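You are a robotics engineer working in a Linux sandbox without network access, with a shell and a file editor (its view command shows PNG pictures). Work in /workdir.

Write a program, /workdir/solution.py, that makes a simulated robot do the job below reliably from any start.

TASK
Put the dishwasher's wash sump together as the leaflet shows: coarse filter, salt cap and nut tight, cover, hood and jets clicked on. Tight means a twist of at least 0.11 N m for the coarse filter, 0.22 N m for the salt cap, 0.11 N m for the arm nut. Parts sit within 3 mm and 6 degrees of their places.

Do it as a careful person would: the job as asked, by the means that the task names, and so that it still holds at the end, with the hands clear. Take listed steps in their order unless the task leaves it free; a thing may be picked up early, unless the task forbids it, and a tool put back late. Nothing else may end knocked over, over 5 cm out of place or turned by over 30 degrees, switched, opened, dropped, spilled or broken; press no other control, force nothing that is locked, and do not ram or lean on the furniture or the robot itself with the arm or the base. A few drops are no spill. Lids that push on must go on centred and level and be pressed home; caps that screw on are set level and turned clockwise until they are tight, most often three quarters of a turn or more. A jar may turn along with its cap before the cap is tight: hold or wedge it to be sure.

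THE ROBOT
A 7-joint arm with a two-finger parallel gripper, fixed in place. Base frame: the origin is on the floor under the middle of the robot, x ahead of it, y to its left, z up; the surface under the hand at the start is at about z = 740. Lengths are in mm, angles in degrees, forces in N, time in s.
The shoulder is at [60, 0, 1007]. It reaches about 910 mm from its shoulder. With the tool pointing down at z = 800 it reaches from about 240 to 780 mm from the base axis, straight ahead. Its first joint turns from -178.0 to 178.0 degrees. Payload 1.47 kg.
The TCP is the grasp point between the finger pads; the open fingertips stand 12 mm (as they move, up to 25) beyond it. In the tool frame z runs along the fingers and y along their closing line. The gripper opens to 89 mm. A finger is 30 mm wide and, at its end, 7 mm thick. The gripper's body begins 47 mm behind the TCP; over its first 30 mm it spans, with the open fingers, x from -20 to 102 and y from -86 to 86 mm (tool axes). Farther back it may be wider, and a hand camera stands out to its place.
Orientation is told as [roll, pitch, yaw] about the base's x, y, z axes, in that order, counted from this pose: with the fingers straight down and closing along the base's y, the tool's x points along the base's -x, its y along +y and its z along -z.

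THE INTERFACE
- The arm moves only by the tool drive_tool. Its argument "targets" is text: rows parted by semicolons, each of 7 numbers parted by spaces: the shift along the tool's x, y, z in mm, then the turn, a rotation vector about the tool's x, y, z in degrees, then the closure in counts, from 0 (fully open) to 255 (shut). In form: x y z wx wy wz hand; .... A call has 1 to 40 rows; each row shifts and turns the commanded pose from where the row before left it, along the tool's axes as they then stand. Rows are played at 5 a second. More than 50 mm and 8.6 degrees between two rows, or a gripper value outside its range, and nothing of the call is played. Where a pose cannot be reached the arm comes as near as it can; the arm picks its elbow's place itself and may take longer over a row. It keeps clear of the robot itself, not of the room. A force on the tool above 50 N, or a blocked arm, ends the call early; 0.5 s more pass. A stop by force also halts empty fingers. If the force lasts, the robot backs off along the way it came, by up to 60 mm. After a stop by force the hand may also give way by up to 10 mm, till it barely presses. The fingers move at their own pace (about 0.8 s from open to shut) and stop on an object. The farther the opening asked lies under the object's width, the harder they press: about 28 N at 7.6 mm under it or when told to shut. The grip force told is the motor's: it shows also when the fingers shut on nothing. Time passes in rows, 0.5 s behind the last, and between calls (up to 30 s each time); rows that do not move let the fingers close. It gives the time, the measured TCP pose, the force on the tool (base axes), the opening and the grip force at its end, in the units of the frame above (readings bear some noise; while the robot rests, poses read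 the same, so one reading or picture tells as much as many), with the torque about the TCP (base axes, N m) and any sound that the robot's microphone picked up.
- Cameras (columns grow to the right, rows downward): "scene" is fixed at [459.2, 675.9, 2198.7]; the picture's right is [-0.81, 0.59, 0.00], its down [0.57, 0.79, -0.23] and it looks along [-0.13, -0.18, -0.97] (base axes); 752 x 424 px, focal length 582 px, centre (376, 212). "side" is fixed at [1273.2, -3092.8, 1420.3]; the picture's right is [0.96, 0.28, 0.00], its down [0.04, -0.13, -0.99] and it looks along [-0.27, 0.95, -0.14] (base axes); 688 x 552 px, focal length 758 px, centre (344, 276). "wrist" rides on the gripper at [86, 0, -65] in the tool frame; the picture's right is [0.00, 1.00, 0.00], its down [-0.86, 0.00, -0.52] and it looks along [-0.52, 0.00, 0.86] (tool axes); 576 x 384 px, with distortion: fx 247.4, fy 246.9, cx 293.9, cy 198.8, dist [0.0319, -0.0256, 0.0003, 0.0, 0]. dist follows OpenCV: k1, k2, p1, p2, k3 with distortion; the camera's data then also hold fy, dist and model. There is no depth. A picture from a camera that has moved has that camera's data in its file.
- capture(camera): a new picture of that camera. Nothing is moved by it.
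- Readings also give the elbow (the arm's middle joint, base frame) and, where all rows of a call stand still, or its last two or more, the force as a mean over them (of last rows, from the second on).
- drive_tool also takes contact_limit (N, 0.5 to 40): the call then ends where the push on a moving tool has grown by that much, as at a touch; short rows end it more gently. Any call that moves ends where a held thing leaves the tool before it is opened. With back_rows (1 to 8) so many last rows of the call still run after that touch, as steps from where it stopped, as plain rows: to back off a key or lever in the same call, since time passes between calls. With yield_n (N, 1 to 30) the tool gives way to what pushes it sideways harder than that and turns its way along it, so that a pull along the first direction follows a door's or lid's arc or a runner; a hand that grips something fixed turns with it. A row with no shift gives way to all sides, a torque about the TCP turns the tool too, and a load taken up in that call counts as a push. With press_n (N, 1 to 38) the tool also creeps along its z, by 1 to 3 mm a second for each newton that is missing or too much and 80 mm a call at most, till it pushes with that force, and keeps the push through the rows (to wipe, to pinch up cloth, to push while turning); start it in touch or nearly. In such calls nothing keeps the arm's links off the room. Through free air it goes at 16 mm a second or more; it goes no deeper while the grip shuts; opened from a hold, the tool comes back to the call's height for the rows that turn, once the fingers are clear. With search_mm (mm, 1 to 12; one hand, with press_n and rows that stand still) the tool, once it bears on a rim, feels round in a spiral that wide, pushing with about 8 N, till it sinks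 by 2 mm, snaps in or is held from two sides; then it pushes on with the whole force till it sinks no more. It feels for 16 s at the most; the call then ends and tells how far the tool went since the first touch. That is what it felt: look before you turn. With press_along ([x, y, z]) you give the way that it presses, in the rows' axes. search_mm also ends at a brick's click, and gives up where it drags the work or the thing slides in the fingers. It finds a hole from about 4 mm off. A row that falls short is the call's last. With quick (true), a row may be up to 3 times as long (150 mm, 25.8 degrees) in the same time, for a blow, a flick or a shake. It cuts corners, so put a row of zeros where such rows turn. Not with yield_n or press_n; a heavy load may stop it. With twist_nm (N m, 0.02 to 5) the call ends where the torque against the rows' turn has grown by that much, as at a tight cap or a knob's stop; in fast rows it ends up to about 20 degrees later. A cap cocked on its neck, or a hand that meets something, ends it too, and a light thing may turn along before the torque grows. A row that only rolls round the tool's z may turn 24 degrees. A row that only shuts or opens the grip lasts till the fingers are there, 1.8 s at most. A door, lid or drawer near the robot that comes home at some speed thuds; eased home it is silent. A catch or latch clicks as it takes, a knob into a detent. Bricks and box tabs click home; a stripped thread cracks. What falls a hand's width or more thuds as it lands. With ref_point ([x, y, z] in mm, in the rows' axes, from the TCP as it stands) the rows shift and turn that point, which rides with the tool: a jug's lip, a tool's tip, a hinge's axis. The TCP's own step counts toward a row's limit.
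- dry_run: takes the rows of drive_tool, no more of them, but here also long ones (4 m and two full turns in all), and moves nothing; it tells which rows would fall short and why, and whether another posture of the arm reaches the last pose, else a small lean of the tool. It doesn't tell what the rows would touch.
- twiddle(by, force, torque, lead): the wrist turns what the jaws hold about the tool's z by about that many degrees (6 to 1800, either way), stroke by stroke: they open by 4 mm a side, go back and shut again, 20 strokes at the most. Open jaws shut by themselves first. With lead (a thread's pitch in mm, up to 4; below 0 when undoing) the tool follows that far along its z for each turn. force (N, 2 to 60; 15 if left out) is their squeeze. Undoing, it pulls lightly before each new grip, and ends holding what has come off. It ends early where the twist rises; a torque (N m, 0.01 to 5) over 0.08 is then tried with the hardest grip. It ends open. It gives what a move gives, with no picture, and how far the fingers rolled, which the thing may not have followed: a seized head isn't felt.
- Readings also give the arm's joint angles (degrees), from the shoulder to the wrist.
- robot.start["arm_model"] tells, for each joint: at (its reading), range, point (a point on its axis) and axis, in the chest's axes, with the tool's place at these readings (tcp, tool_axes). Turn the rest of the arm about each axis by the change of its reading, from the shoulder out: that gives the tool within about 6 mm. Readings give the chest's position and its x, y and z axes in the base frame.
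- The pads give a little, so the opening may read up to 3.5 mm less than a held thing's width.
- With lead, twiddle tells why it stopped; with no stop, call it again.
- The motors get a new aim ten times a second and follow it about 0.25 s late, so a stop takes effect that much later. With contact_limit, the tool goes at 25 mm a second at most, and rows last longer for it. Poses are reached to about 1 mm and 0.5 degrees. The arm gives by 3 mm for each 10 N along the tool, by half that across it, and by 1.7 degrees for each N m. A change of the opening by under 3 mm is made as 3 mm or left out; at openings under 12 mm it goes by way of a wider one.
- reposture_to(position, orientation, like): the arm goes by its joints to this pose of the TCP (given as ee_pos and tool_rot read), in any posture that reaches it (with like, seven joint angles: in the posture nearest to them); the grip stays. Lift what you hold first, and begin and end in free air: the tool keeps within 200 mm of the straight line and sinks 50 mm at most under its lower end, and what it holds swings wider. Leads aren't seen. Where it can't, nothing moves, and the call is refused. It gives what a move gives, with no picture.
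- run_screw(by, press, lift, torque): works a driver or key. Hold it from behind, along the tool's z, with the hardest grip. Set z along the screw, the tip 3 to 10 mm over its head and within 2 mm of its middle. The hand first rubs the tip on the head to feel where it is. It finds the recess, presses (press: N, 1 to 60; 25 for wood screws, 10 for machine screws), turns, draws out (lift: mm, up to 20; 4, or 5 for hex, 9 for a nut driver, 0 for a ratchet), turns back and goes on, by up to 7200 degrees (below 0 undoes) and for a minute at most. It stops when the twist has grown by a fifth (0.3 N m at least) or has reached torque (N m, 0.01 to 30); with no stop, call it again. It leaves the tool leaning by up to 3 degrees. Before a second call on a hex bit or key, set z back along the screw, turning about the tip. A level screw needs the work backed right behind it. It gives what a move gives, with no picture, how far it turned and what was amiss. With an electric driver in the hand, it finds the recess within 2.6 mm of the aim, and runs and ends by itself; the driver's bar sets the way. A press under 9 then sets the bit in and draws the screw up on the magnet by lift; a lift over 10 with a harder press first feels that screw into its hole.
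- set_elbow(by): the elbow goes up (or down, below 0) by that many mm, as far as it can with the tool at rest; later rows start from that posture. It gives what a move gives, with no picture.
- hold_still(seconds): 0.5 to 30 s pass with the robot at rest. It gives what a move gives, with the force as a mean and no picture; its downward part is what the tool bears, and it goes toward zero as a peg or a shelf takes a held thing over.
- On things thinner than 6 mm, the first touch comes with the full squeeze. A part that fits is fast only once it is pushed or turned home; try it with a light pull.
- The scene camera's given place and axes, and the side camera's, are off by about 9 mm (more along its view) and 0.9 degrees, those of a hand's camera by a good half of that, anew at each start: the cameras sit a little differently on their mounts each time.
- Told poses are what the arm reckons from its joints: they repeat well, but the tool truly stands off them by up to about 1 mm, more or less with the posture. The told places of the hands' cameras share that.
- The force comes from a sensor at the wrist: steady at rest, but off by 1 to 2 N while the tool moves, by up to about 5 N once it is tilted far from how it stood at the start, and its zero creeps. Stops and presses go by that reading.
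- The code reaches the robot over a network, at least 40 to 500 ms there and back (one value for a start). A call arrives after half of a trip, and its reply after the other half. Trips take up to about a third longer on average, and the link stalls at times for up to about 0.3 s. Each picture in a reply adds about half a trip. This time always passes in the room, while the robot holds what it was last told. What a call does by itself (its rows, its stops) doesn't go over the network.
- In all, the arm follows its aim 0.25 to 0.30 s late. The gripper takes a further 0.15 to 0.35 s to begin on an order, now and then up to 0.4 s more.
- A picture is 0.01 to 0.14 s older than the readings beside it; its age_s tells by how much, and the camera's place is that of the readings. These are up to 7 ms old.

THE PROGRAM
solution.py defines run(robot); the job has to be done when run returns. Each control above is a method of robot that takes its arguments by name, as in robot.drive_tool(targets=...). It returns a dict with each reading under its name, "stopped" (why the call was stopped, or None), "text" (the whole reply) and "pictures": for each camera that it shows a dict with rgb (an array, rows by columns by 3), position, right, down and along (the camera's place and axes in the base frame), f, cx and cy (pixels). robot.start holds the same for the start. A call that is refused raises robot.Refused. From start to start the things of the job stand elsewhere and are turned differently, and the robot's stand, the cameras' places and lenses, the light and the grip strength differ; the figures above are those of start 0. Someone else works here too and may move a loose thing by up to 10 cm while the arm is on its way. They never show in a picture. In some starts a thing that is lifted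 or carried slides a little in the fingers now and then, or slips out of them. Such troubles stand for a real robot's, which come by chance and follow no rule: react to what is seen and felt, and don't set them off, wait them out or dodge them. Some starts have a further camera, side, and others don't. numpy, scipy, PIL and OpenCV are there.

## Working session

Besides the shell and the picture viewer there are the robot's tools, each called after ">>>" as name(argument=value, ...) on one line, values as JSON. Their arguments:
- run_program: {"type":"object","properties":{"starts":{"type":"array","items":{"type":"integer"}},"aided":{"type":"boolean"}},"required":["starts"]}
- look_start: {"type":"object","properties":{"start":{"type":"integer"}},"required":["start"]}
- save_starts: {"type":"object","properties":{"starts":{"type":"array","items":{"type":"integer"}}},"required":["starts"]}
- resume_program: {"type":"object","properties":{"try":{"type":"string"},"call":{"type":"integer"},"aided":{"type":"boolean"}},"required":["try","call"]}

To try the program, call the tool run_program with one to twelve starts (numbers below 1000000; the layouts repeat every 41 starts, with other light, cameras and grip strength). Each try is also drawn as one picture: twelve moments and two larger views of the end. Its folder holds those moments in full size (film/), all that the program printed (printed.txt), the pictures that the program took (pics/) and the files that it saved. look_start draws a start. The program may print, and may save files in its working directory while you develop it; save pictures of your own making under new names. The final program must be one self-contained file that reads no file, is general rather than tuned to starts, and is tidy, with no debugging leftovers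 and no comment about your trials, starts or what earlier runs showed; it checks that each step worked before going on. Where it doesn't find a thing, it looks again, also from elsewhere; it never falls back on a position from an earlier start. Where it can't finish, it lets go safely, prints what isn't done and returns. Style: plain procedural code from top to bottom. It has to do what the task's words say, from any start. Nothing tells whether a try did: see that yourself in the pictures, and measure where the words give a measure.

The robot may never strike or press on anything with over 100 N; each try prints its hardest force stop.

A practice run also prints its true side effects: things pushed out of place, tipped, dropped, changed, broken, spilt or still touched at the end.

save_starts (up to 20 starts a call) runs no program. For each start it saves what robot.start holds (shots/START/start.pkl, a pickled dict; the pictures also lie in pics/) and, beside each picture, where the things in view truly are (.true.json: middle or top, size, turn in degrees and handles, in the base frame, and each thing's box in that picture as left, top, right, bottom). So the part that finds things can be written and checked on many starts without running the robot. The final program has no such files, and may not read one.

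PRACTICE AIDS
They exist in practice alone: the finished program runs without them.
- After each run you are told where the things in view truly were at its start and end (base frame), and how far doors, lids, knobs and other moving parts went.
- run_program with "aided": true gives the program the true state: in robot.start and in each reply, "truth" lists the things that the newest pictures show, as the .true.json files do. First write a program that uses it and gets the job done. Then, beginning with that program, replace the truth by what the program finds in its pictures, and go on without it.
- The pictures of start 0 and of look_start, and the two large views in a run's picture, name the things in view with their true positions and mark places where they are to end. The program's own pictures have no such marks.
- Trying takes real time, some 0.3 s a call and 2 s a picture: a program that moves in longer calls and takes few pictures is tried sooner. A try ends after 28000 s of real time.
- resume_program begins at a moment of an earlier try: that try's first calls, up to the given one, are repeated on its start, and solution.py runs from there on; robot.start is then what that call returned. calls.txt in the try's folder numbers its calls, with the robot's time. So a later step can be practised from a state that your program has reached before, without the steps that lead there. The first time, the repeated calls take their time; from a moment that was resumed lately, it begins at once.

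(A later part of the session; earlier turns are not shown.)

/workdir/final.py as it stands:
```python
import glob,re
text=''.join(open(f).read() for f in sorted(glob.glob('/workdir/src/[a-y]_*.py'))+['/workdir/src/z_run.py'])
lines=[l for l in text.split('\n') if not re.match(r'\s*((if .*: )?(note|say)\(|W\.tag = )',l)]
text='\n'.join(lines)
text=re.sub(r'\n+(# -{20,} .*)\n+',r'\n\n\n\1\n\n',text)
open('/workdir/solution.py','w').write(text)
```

```bash
cd /workdir; python final.py; python lint.py; wc solution.py; sed -n 1,420p solution.py
```

```text
unused globals ['run']
long []
 1949 11757 90759 solution.py
"""Assembles the dishwasher's wash sump in the order of its leaflet.

Lengths are in mm, angles in degrees, forces in N.  A tool pose is a position, a heading (the
compass direction of the hand camera's side) and a lean (of the fingers toward that side).
The sump's frame has u toward the leaflet, v along the sump to the left and z up from the table.
A thing's pose is its foot (the middle of its underside) and its axes.
"""
from functools import lru_cache
from itertools import product
from types import SimpleNamespace

import cv2
import numpy as np
from scipy.optimize import least_squares
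from scipy.spatial import cKDTree
from scipy.spatial.transform import Rotation

UP = np.array([0.0, 0.0, 1.0])
SHOULDER = np.array([60.0, 0.0, 1007.0])
TABLE_Z = 740.0
FULL_OPENING = 88.7
LOOK_LEAN = 31.0        # at which the hand camera looks straight down
MAX_SWING = 158.0       # heading against the arm's own bearing that the last joint allows

# Bosses of the sump: u, v, height of the rim, inner radius of the rim.
BOSSES = {
    "bowl": (0.0, 54.9, 43.3, 45.8),
    "pump": (-44.1, -26.3, 33.3, 18.3),
    "valve": (-48.2, -83.4, 31.3, 9.5),
    "salt": (37.8, -75.4, 43.3, 16.8),
    "tower": (33.8, -16.8, 84.1, 13.1),
}

# What the hand keeps clear of: the bosses, as radius and height, and blocks in the sump's frame,
# as the ranges of u and v, the height, and the spacing of the points that stand for them.
COLUMNS = (("bowl", 50, 43), ("pump", 27, 22), ("pump", 22, 33), ("valve", 14, 31), ("salt", 26, 26), ("salt", 22, 43),
           ("tower", 13.5, 84), ("tower", 7, 105), ("tower", 4.5, 118))
BLOCKS = (
    (-75.5, 75.5, -110.5, 110.5, 12, 7), (33, 57, -132, 132, 8, 10),        # the sump's base and its clamps
    (-700, 300, 390, 391, 560, 25),                                         # the wall
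    (-66, 142, -490, -372, 30, 14), (-54, 94, -478, -384, 80, 14),          # the neighbouring kit
    (-54, 94, -465, -395, 113, 14), (-190, -105, -450, -366, 20, 14),
)

# Half of each part's section, as (radius, height) corners.
PROFILES = {
    "fine filter": ((20.6, 0), (23.8, 0), (23.8, 45.6), (20.8, 45.6)),
    "filter plate": ((24.7, 0), (27, 0), (27, 4.4), (49.3, 4.4), (49.6, 7.3), (27.5, 7), (27.3, 18.9), (24.7, 18.6)),
    "coarse filter": ((16.5, 0), (19, 0), (19.8, 36), (26.8, 36), (26.5, 47.6), (17, 47.6)),
    "check valve": ((0, 0), (8.7, 0), (9, 15.8), (6, 21), (5.6, 31.9), (0, 31.9)),
    "impeller": ((2, 0), (17.1, 0), (17.1, 1.6), (7, 2), (7, 34), (0, 34)),
    "pump seal": ((22.7, 0), (26.6, 0), (26.6, 3.6), (22.6, 3.6)),
    "valve hood": ((13.3, 0), (16.3, 0), (16.4, 26.1), (14.3, 29), (0, 29), (0, 26), (13.3, 26)),
    "pump cover": ((22, 0), (25.9, 0), (26.1, 22.1), (23.4, 26), (0, 26), (0, 23), (22, 23)),
    "salt seal": ((21.9, 0), (25.6, 0), (25.6, 3.6), (21.8, 3.6)),
    "salt cap": ((22, 0), (25.9, 0), (25.9, 18.2), (24.5, 20), (0, 20), (0, 17), (22, 17)),
    "bearing ring": ((7.6, 0), (14.7, 0), (14.8, 3.6), (7.3, 3.6)),
    "spray arm": ((7.2, 0), (21.7, 0), (21.7, 18), (7.2, 18)),
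    "arm nut": ((4, 0), (13.9, 0), (14.1, 15.5), (12.1, 18), (0, 18), (0, 14), (4, 14)),
    "spray jet": ((4.7, 0), (7.7, 0), (8, 12), (4.4, 16), (1.6, 16), (1.8, 10), (4.7, 10)),
}
# Colours against the table's: log brightness, red over blue, green over both.
COLOURS = {
    "fine filter": (0.2, -0.16, 0), "filter plate": (0.3, -0.26, 0), "coarse filter": (-0.32, -0.4, -0.03),
    "check valve": (-0.5, -0.33, -0.02), "impeller": (0.22, -0.19, 0.01), "pump seal": (-0.04, 0.65, -0.32),
    "valve hood": (-0.06, 0.95, 0.06), "pump cover": (0.48, -0.18, 0.01), "salt seal": (0.02, -0.47, 0.47),
    "salt cap": (-0.05, -1.07, -0.07), "bearing ring": (0.55, -0.16, 0.02), "spray arm": (0.55, -0.26, 0.02),
    "arm nut": (-0.46, -0.22, -0.02), "spray jet": (0.24, 0.66, 0.33),
}
RINGS = ("pump seal", "salt seal", "bearing ring")
REVERSIBLE = RINGS + ("fine filter",)    # the same either way up
ONE_WAY_UP = REVERSIBLE + ("filter plate",)     # not looked for upside down
REST_HEIGHT = 9.0       # the rings come on a pair of rails
PEGS = (-128.0, 72.0, 128.0)            # along the spray arm, for the jets
NOZZLES = (-100.0, -72.0, -42.0, 42.0, 100.0)

# How a part is gripped: the width between the fingers, the height of their tips over its foot,
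# and the height of the point that they hold when it has tipped over.
GRIPS = {
    "fine filter": (47.3, 30, 23), "filter plate": (55, 10, 14), "coarse filter": (53.5, 38.5, 42),
    "check valve": (11.6, 22, 27), "impeller": (13.6, 24, 5), "pump seal": (4, 0.5, 2), "valve hood": (32.3, 10, 14),
    "pump cover": (51.8, 8, 12), "salt seal": (4, 0.5, 2), "salt cap": (52, 5, 10), "bearing ring": (29, 0.5, 2),
    "spray arm": (43.2, 4, 10), "arm nut": (27.6, 6, 9), "spray jet": (15.9, 4, 7),
}
LEAN_RANGE = (-35.0, 62.0)      # beyond it the camera or the wrist would meet the table
SEALS = {"pump seal": -115.0, "salt seal": 95.0}    # with the heading on the sump at which each is laid
SEAL_LEAN = 35.0        # a soft seal is pinched by its wall, with a corner of the fingers
CARRY_HEIGHT = 58.0     # clears every loose part, wherever it has been put
NO_HEADWAY = 28.0       # the cost of a grasp that leaves a part on its side
TRIES = 10              # for each step

W = SimpleNamespace()   # what is known about the robot and the work


class Mishap(Exception):
    """Something went wrong that a fresh look and another try may put right."""


class NotFound(Mishap):
    """A part did not turn up in any look."""


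class NoWay(Mishap):
    """A move was not begun, for want of room."""


# ---------------------------------------------------------------- moving the arm

def wrap(angle):
    return (angle + 180.0) % 360.0 - 180.0


def unit(vectors):
    return vectors / (np.linalg.norm(vectors, axis=-1, keepdims=True) + 1e-9)


def direction(angle):
    return np.array([np.cos(np.radians(angle)), np.sin(np.radians(angle)), 0.0])


def bearing(point):
    return np.degrees(np.arctan2(point[1] - SHOULDER[1], point[0] - SHOULDER[0]))


def reach(point):
    return np.hypot(point[0] - SHOULDER[0], point[1] - SHOULDER[1])


def tool_axes(heading, lean=0.0):
    """The tool's x, y and z as columns."""
    c, s = np.cos(np.radians(lean)), np.sin(np.radians(lean))
    x, z = c * direction(heading) + s * UP, s * direction(heading) - c * UP
    return np.column_stack([x, np.cross(z, x), z])


def heading_and_lean(axes):
    heading = np.degrees(np.arctan2(axes[0, 1], -axes[1, 1]))
    return heading, np.degrees(np.arctan2(axes[2, 0], -axes[2, 2]))


def measured_pose():
    turn = Rotation.from_euler("xyz", W.reading["tool_rot"], degrees=True).as_matrix()
    return np.array(W.reading["ee_pos"], float), turn @ np.diag([-1.0, 1.0, -1.0])


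def tip_length(opening):
    """How far the fingertips stand beyond the TCP."""
    return np.interp(opening, [0, 16, 26, 37, 47, 58, 68, 78, 89],
                     [24.4, 25.3, 25.2, 24.6, 23.4, 21.6, 19.4, 16.6, 12.5])


def counts(opening):
    return int(np.clip(round(255 * (1 - opening / FULL_OPENING)), 0, 255))


def joint_angles(position, axes):
    """The arm's posture for a pose, with the elbow up, and the distance from shoulder to wrist."""
    x, y, z = axes.T
    flange = position - 247 * z - SHOULDER
    forearm = unit(flange)
    for _ in range(5):
        offset = unit(forearm - (forearm @ z) * z)
        wrist = flange - 76 * offset
        span, outward = np.linalg.norm(wrist), unit(wrist * [1, 1, 0])
        rise = np.arcsin(wrist[2] / span)
        slope = rise - np.arccos(np.clip((span ** 2 + 34716) / (702.4 * span), -1, 1)) - 0.2225
        forearm = np.cos(slope) * outward + np.sin(slope) * UP
    upper = 1.3935 - rise - np.arccos(np.clip((span ** 2 - 34716) / (595.4 * span), -1, 1))
    left = np.cross(UP, outward)
    return np.degrees([np.arctan2(outward[1], outward[0]), upper, 0, np.pi / 2 - slope - upper,
                       np.arctan2(z @ left, z @ np.cross(left, forearm)), np.arccos(forearm @ z),
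                       -np.arctan2(offset @ y, offset @ x)]), span


def in_reach(position, axes, spare=8.0):
    """Whether the arm gets to this pose with its wrist well bent and its joints within range."""
    angles, span = joint_angles(position, axes)
    return (138 + spare < span < 649 - spare and abs(angles[4]) < 108 - spare
            and angles[5] > 8 + spare and abs(angles[6]) < 168 - spare)


def reposture(position, axes, share=1.0):
    """Go to a pose by the joints, that share of the way to the posture with the elbow up."""
    angles = Rotation.from_matrix(axes @ np.diag([-1.0, 1.0, -1.0])).as_euler("xyz", degrees=True)
    like = share * joint_angles(position, axes)[0] + (1 - share) * np.array(W.reading["joint angles"])
    W.reading = W.robot.reposture_to(position=position.tolist(), orientation=angles.tolist(), like=like.tolist())
    W.position, W.axes = position, axes
    check_hold()


def raise_elbow():
    """The elbow drifts sideways as the tool moves about: bring it back up, in stages that keep the tool still."""
    before = np.inf
    while 12 < abs(W.reading["joint angles"][2]) < before - 5:
        before = abs(W.reading["joint angles"][2])
        try:
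            reposture(W.position, W.axes, min(1.0, 18 / before))
        except W.robot.Refused:
            return


def check_hold():
    if W.held and ("left the tool" in str(W.reading["stopped"]) or W.reading["width"] < min(0.55 * W.grip_width, 6)):
        kind, W.held = W.held.kind, None
        W.tumbled.add(kind)
        raise Mishap("the %s slipped out of the fingers" % kind)


def drive(poses, **options):
    """Play a list of (position, axes) as rows; returns why it stopped early, or None."""
    for first in range(0, len(poses), 40):
        rows = []
        for position, axes in poses[first:first + 40]:
            shift = W.axes.T @ (position - W.position)
            turn = Rotation.from_matrix(W.axes.T @ axes).as_rotvec(degrees=True)
            rows.append(" ".join("%.3f" % x for x in [*shift, *turn]) + " %d" % W.closure)
            W.position, W.axes = position, axes
        W.reading = W.robot.drive_tool(targets="; ".join(rows), **options)
        W.heard += str(W.reading.get("heard") or "")
        stopped = W.reading["stopped"]
        if stopped:
            W.position, W.axes = measured_pose()
        check_hold()
        if stopped:
            return stopped
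    return None


def path_from(start, heading0, lean0, position, heading, lean, step):
    """Poses along a straight line that bends round the robot, with the wrist within its range."""
    heading0 = bearing(start) + wrap(heading0 - bearing(start))
    heading = bearing(position) + wrap(heading - bearing(position))
    swing0, swing = heading0 - bearing(start), heading - bearing(position)
    nearest = min(reach(start), reach(position), 300.0)
    t = np.linspace(0, 1, 201)
    points = start + t[:, None] * (position - start)
    flat = points[:, :2] - SHOULDER[:2]
    points[:, :2] = SHOULDER[:2] + flat * np.maximum(1, nearest / np.hypot(*flat.T))[:, None]
    headings = heading0 + t * (heading - heading0)
    limit = max(abs(swing0), abs(swing), MAX_SWING)
    headings = np.clip(headings, bearing(points.T) - limit, bearing(points.T) + limit)
    leans = lean0 + t * (lean - lean0)
    cost = np.maximum(np.linalg.norm(np.diff(points, axis=0), axis=1) / step,
                      np.hypot(np.diff(headings), np.diff(leans)) / 7.5)
    cost = np.r_[0, np.cumsum(cost + 1e-9)]
    marks = np.linspace(0, cost[-1], int(np.ceil(cost[-1])) + 1)[1:]
    table = np.column_stack([np.interp(marks, cost, x) for x in (*points.T, headings, leans)])
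    return [(row[:3], tool_axes(row[3], row[4])) for row in table]


def move(position, heading=None, lean=None, step=40.0, **options):
    """Move along a line and come to rest; returns why it stopped early, or None."""
    now = heading_and_lean(W.axes)
    poses = path_from(W.position, *now, np.array(position, float), now[0] if heading is None else heading,
                      now[1] if lean is None else lean, step)
    return drive(poses + poses[-1:], **options)


def correct_pose(tolerance):
    """In free air, take out what is left between the pose asked for and the pose reached."""
    goal = W.position, *heading_and_lean(W.axes)
    for _ in range(2):
        position, axes = measured_pose()
        miss, askew = position - goal[0], np.degrees(Rotation.from_matrix(axes.T @ W.axes).magnitude())
        if np.hypot(*miss[:2]) < tolerance and abs(miss[2]) < 0.7 and askew < 0.6:
            return
        W.position, W.axes = W.position + 0.7 * miss, W.axes if askew < 0.6 else axes
        move(*goal)
    if np.linalg.norm(measured_pose()[0] - goal[0]) > 3:
        raise Mishap("the arm does not reach its pose")


def set_opening(opening):
    W.closure = counts(opening)
    drive([(W.position, W.axes)])
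    return W.reading["width"]


def force():
    return np.array(W.reading["wrist_force"], float)


# ---------------------------------------------------------------- the hand camera

def make_view(picture):
    """A picture with the pose that it was taken from, its colour gradients and its edges."""
    position, axes = measured_pose()
    u, _, vt = np.linalg.svd(np.array([picture["right"], picture["down"], picture["along"]], float))
    view = SimpleNamespace(
        told_axes=u @ vt, told_place=np.array(picture["position"], float), tcp=position, tool=axes,
        focal=np.array([picture["f"], picture["fy"]]), centre=np.array([picture["cx"], picture["cy"]]),
        dist=np.array(picture["dist"], float), opening=W.reading["width"], rgb=picture["rgb"])
    view.tone = cv2.GaussianBlur(np.sqrt(view.rgb.astype(np.float32) + 5), (0, 0), 0.7)
    view.gx, view.gy = cv2.Scharr(view.tone, -1, 1, 0) / 32, cv2.Scharr(view.tone, -1, 0, 1) / 32
    mask_fingers(view)
    return view


def look():
    return make_view(W.robot.capture(camera="wrist")["pictures"]["wrist"])


def camera(view, mount=None):
    """The camera's true axes (rows) and place; mount is its error: three turns, three shifts."""
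    mount = W.mount if mount is None else mount
    turn = cv2.Rodrigues(np.radians(mount[:3]))[0]
    return turn @ view.told_axes, view.told_place + view.told_axes.T @ mount[3:]


def project(view, points, mount=None):
    axes, place = camera(view, mount)
    local = (points - place) @ axes.T
    flat = local[..., :2] / np.maximum(local[..., 2:], 1.0)
    r2 = np.minimum((flat ** 2).sum(-1, keepdims=True), 2.5)
    k1, k2, p1 = view.dist[:3]
    bent = flat * (1 + k1 * r2 + k2 * r2 ** 2 + 2 * p1 * flat[..., 1:]) + p1 * r2 * np.array([0, 1])
    return bent * view.focal + view.centre


def sample(image, pixels):
    flat = pixels.reshape(-1, pixels.shape[-2], 2).astype(np.float32)
    values = cv2.remap(image, flat[..., 0], flat[..., 1], cv2.INTER_LINEAR, borderMode=cv2.BORDER_REPLICATE)
    return values.reshape(pixels.shape[:-1] + image.shape[2:])


def mask_fingers(view):
    """Mark where the picture shows the room, and there the edges as (cos, sin) of twice their angle."""
    view.clear = np.zeros(view.rgb.shape[:2], np.float32)
    view.clear[3:-3, 3:-3] = 1
    half, tip = view.opening / 2, tip_length(view.opening)
    for side in (-1, 1):
        for x, y0, y1, z0, z1 in ((15.5, -0.8, 8.5, tip + 0.8, tip - 45), (16, 0, 14, tip - 12, tip - 45),
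                                  (19, 0, 24, tip - 30, tip - 60), (21, 6, 38, tip - 45, tip - 80)):
            corners = np.array([[a, side * (half + b), c] for a in (-x, x) for b in (y0, y1) for c in (z0, z1)])
            pixels = project(view, view.tcp + corners @ view.tool.T)
            cv2.fillConvexPoly(view.clear, cv2.convexHull(np.round(pixels).astype(np.int32)), 0)
    xx, yy, xy = (view.gx ** 2).sum(2), (view.gy ** 2).sum(2), (view.gx * view.gy).sum(2)
    scale = view.clear / (xx + yy + 4 * np.median(xx + yy))
    view.edges = np.dstack([(yy - xx) * scale, -2 * xy * scale, view.clear])


def pose_to_see(target, distance, heading, lean):
    """Where the TCP has to be for the camera to look at the target from that distance."""
    local = np.array([86.0, 0.0, -65.0]) + distance * np.array([-0.518, 0.0, 0.856])
    return np.asarray(target, float) - tool_axes(heading, lean) @ local


def find_edges(view, points, tangents, outward, sign, span):
    """The strongest edge across each projected model point, within span pixels.

    sign is +1 where the picture gets brighter outward, -1 where it gets darker, 0 for any change.
    Returns the edge pixels, their normals and their strengths (0 where there is none)."""
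    pixels = project(view, points)
    along = project(view, points + 0.1 * tangents) - pixels
    normals = along[:, ::-1] * [1, -1] / (np.linalg.norm(along, axis=1, keepdims=True) + 1e-9)
    normals *= np.where(((project(view, points + 0.1 * outward) - pixels) * normals).sum(1) < 0, -1, 1)[:, None]
    steps = np.arange(-span, span + 0.01, 0.25)
    line = pixels[:, None] + steps[:, None] * normals[:, None]
    slope = sample(view.gx, line) * normals[:, None, :1] + sample(view.gy, line) * normals[:, None, 1:]
    sign = np.broadcast_to(sign, len(points))[:, None]
    slope = np.where(sign == 0, np.sqrt((slope ** 2).mean(-1)), sign * slope.mean(-1))
    best, peak = slope.argmax(1), slope.max(1)
    weights = np.maximum(0, slope - 0.7 * peak[:, None]) * (abs(steps - steps[best][:, None]) < 1.6)
    offset = (weights * steps).sum(1) / (weights.sum(1) + 1e-9)
    valid = (best > 0) & (best < len(steps) - 1) & (peak > 0.1) & (sample(view.clear, line).min(1) > 0.5)
    return pixels + offset[:, None] * normals, normals, peak * valid


# ---------------------------------------------------------------- the sump

def on_sump(u, v, z=0.0, sump=None):
    """A point of the sump's frame in the base frame; sump is x, y, table height and turn."""
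    sump = W.sump if sump is None else sump
    u, v, z = (np.asarray(a, float)[..., None] for a in (u, v, z))
    return sump[:3] + u * direction(sump[3]) + v * direction(sump[3] + 90) + z * UP


def in_sump(point):
    offset = np.asarray(point, float) - W.sump[:3]
    return np.stack([offset @ direction(W.sump[3]), offset @ direction(W.sump[3] + 90), offset[..., 2]], -1)


def circle_response(view, grid, radius, cell):
    """How well a circle that is darker inside fits at each point of a level grid."""
    pixels = project(view, grid)
    grey = cv2.GaussianBlur(sample(view.tone.mean(2), pixels), (0, 0), 0.6)
    gx, gy = cv2.Scharr(grey, -1, 1, 0) / 32, cv2.Scharr(grey, -1, 0, 1) / 32
    weight = (sample(view.clear, pixels) > 0.5) / (np.hypot(gx, gy) + 0.25)
    size = int(radius / cell) + 3
    y, x = np.mgrid[-size:size + 1, -size:size + 1]
    distance = np.hypot(x, y) + 1e-6
    ring = np.exp(-0.5 * ((distance - radius / cell) / 0.6) ** 2)
    ring /= ring.sum()
    return (cv2.filter2D(gx * weight, -1, ring * x / distance) + cv2.filter2D(gy * weight, -1, ring * y / distance))


def detect_sump(view):
    """The best place for the pattern of the sump's four rims in one picture, and its score."""
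    cell = 2.0
    grid = np.stack(np.meshgrid(np.arange(-100, 900, cell), np.arange(-500, 900, cell), [0.0]), -1)[:, :, 0]
    rims = [BOSSES[name] for name in ("bowl", "pump", "valve", "salt")]
    maps = [circle_response(view, grid + (TABLE_Z + z) * UP, r, cell).astype(np.float32) for _, _, z, r in rims]
    maps = [cv2.dilate(m, np.ones((2, 2), np.uint8)) for m in maps]
    best = (-1.0, None)
    for turn in np.arange(-180.0, 180.0, 2.0):
        total = 0
        for (u, v, _, _), response in zip(rims, maps):
            dx, dy, _ = (u * direction(turn) + v * direction(turn + 90)) / cell
            total = total + cv2.warpAffine(response, np.array([[1, 0, -dx], [0, 1, -dy]]), response.shape[::-1])
        peak = np.unravel_index(total.argmax(), total.shape)
        if total[peak] / 4 > best[0]:
            best = (total[peak] / 4, np.array([*grid[peak][:2], TABLE_Z, turn]))
    return best


def rim_points(names, sump):
    """Points round the named rims, with their tangents, outward directions and edge signs."""
    angles = np.arange(0, 360, 7.5)
    outward = np.tile([direction(angle) for angle in angles], (len(names), 1))
    u, v, z, radius = np.repeat([BOSSES[name] for name in names], len(angles), axis=0).T
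```

>>> run_program(starts=[52,53,54])

```text
start 52: the program ran to its end; ended at 1101 s after 653 calls; force stops 0; side effects: none; picture: runs/037_start52/film.png
truly, at the start (base frame, mm): fine filter middle [247.0, 706.0, 763.0], turned 79.0 degrees; filter plate middle [27.0, 524.0, 749.0], turned 85.0 degrees; pump impeller middle [126.0, 383.0, 757.0], turned -146.0 degrees; pump seal middle [649.0, 417.0, 751.0], turned -58.0 degrees; check valve middle [505.0, 257.0, 756.0], turned 49.0 degrees; salt seal middle [577.0, 373.0, 751.0], turned -58.0 degrees; bearing ring middle [513.0, 333.0, 751.0], turned -58.0 degrees; spray arm middle [230.0, 374.0, 752.0], turned -40.0 degrees; coarse filter middle [208.0, 630.0, 764.0], turned 129.0 degrees; pump cover middle [122.0, 650.0, 753.0], turned -49.0 degrees; valve hood middle [325.0, 664.0, 754.0], turned -86.0 degrees; salt cap middle [396.0, 206.0, 750.0], turned -41.0 degrees; arm nut middle [574.0, 262.0, 749.0], turned -6.0 degrees; spray jet middle [465.0, 179.0, 748.0], turned -158.0 degrees; spray jet middle [443.0, 297.0, 748.0], turned 58.0 degrees; spray jet middle [391.0, 528.0, 748.0], turned -57.0 degrees
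truly, at the end (base frame, mm): fine filter middle [275.0, 507.0, 775.0], turned 169.0 degrees; filter plate middle [275.0, 508.0, 788.0], turned 62.0 degrees; pump impeller middle [301.0, 419.0, 769.0], turned 179.0 degrees; spray arm middle [349.0, 480.0, 840.0], turned -44.0 degrees; coarse filter middle [275.0, 507.0, 786.0], turned 134.0 degrees; pump cover middle [301.0, 419.0, 779.0], turned -93.0 degrees; valve hood middle [339.0, 375.0, 775.0], turned -79.0 degrees; salt cap middle [394.0, 442.0, 780.0], turned -10.0 degrees; arm nut middle [349.0, 481.0, 856.0], turned 40.0 degrees; spray jet middle [298.0, 531.0, 852.0], turned 45.0 degrees; spray jet middle [441.0, 391.0, 852.0], turned 25.0 degrees; spray jet middle [258.0, 570.0, 852.0], turned 19.0 degrees; ring rest middle [582.0, 375.0, 744.0], turned -55.0 degrees; prong tip middle [506.0, 127.0, 749.0], turned -45.0 degrees
The coarse filter is tight: 0.18 N m after 352 degrees.
The salt cap is tight: 0.40 N m after 854 degrees.
The arm nut is tight: 0.18 N m after 2148 degrees.
The sump is put together.

start 53: the program ran to its end; ended at 2195 s after 1090 calls; force stops 1, the hardest at 50 N; side effects: none; picture: runs/037_start53/film.png
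truly, at the start (base frame, mm): fine filter middle [209.0, 592.0, 763.0], turned 48.0 degrees; filter plate middle [129.0, 520.0, 749.0], turned -53.0 degrees; pump seal middle [618.0, 330.0, 751.0], turned -63.0 degrees; check valve middle [470.0, 323.0, 756.0], turned 40.0 degrees; salt seal middle [542.0, 291.0, 751.0], turned -63.0 degrees; bearing ring middle [475.0, 257.0, 751.0], turned -63.0 degrees; spray arm middle [248.0, 324.0, 752.0], turned -38.0 degrees; coarse filter middle [344.0, 603.0, 764.0], turned 80.0 degrees; pump cover middle [270.0, 667.0, 753.0], turned 73.0 degrees; valve hood middle [457.0, 184.0, 754.0], turned 129.0 degrees; salt cap middle [546.0, 434.0, 750.0], turned -120.0 degrees; arm nut middle [470.0, 94.0, 749.0], turned 71.0 degrees; spray jet middle [409.0, 143.0, 748.0], turned 101.0 degrees; spray jet middle [626.0, 229.0, 748.0], turned 84.0 degrees; spray jet middle [665.0, 387.0, 748.0], turned -128.0 degrees; ring rest middle [547.0, 293.0, 744.0], turned -63.0 degrees
truly, at the end (base frame, mm): fine filter middle [310.0, 472.0, 775.0], turned 145.0 degrees; filter plate middle [310.0, 473.0, 788.0], turned -71.0 degrees; spray arm middle [385.0, 445.0, 840.0], turned -45.0 degrees; coarse filter middle [310.0, 472.0, 786.0], turned 86.0 degrees; pump cover middle [337.0, 383.0, 779.0], turned -60.0 degrees; valve hood middle [374.0, 340.0, 775.0], turned 170.0 degrees; salt cap middle [429.0, 407.0, 780.0], turned -98.0 degrees; arm nut middle [385.0, 445.0, 856.0], turned 158.0 degrees; spray jet middle [333.0, 496.0, 852.0], turned -55.0 degrees; spray jet middle [476.0, 355.0, 852.0], turned 86.0 degrees; spray jet middle [293.0, 535.0, 852.0], turned -84.0 degrees; ring rest middle [570.0, 283.0, 744.0],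 turned -64.0 degrees; sump leaflet middle [557.0, 651.0, 873.0], turned -46.0 degrees
The coarse filter is tight: 0.19 N m after 353 degrees.
Trying again: the fingers missed the pump cover.
The salt cap is tight: 0.42 N m after 734 degrees.
Trying again: the fingers missed the bearing ring.
Trying again: the fingers met something at the bearing ring.
Trying again: the bearing ring slipped out of the fingers.
Trying again: the fingers met something at the bearing ring.
Trying again: the fingers missed the bearing ring.
Trying again: the fingers missed the bearing ring.
Trying again: the fingers missed the bearing ring.
Trying again: the fingers missed the bearing ring.
Trying again: the fingers missed the bearing ring.
The arm nut is tight: 0.20 N m after 2154 degrees.
The sump is put together.

start 54: the program ran to its end; ended at 1142 s after 629 calls; force stops 0; side effects: none; picture: runs/037_start54/film.png
truly, at the start (base frame, mm): fine filter middle [307.0, 568.0, 763.0], turned -105.0 degrees; filter plate middle [69.0, 533.0, 749.0], turned -30.0 degrees; pump impeller middle [406.0, 275.0, 757.0], turned -139.0 degrees; pump seal middle [558.0, 268.0, 751.0], turned -41.0 degrees; check valve middle [571.0, 369.0, 756.0], turned -132.0 degrees; salt seal middle [502.0, 204.0, 751.0], turned -41.0 degrees; bearing ring middle [452.0, 148.0, 751.0], turned -41.0 degrees; spray arm middle [218.0, 296.0, 752.0], turned -45.0 degrees; coarse filter middle [306.0, 744.0, 764.0], turned -43.0 degrees; pump cover middle [166.0, 636.0, 753.0], turned 52.0 degrees; valve hood middle [618.0, 230.0, 754.0], turned -145.0 degrees; salt cap middle [477.0, 311.0, 750.0], turned -48.0 degrees; arm nut middle [361.0, 169.0, 749.0], turned -8.0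 degrees; spray jet middle [244.0, 201.0, 748.0], turned -158.0 degrees; spray jet middle [375.0, 90.0, 748.0], turned -54.0 degrees; spray jet middle [419.0, 206.0, 748.0], turned -162.0 degrees
truly, at the end (base frame, mm): fine filter middle [275.0, 437.0, 775.0], turned 4.0 degrees; filter plate middle [275.0, 437.0, 788.0], turned -59.0 degrees; pump impeller middle [302.0, 348.0, 769.0], turned -142.0 degrees; pump seal middle [301.0, 348.0, 764.0], turned -2.0 degrees; spray arm middle [350.0, 410.0, 840.0], turned -44.0 degrees; coarse filter middle [275.0, 436.0, 786.0], turned 41.0 degrees; pump cover middle [301.0, 348.0, 779.0], turned 3.0 degrees; valve hood middle [339.0, 305.0, 775.0], turned 33.0 degrees; salt cap middle [394.0, 371.0, 780.0], turned -22.0 degrees; arm nut middle [349.0, 410.0, 856.0], turned 61.0 degrees; spray jet middle [258.0, 500.0, 852.0], turned -140.0 degrees; spray jet middle [298.0, 460.0, 852.0], turned 146.0 degrees; spray jet middle [441.0, 320.0, 852.0], turned -165.0 degrees; ring rest middle [506.0, 208.0, 744.0], turned -41.0 degrees; sump leaflet middle [559.0, 585.0, 873.0], turned -51.0 degrees
The coarse filter is tight: 0.19 N m after 353 degrees.
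The salt cap is tight: 0.48 N m after 729 degrees.
The arm nut is tight: 0.18 N m after 2154 degrees.
The sump is put together.
```

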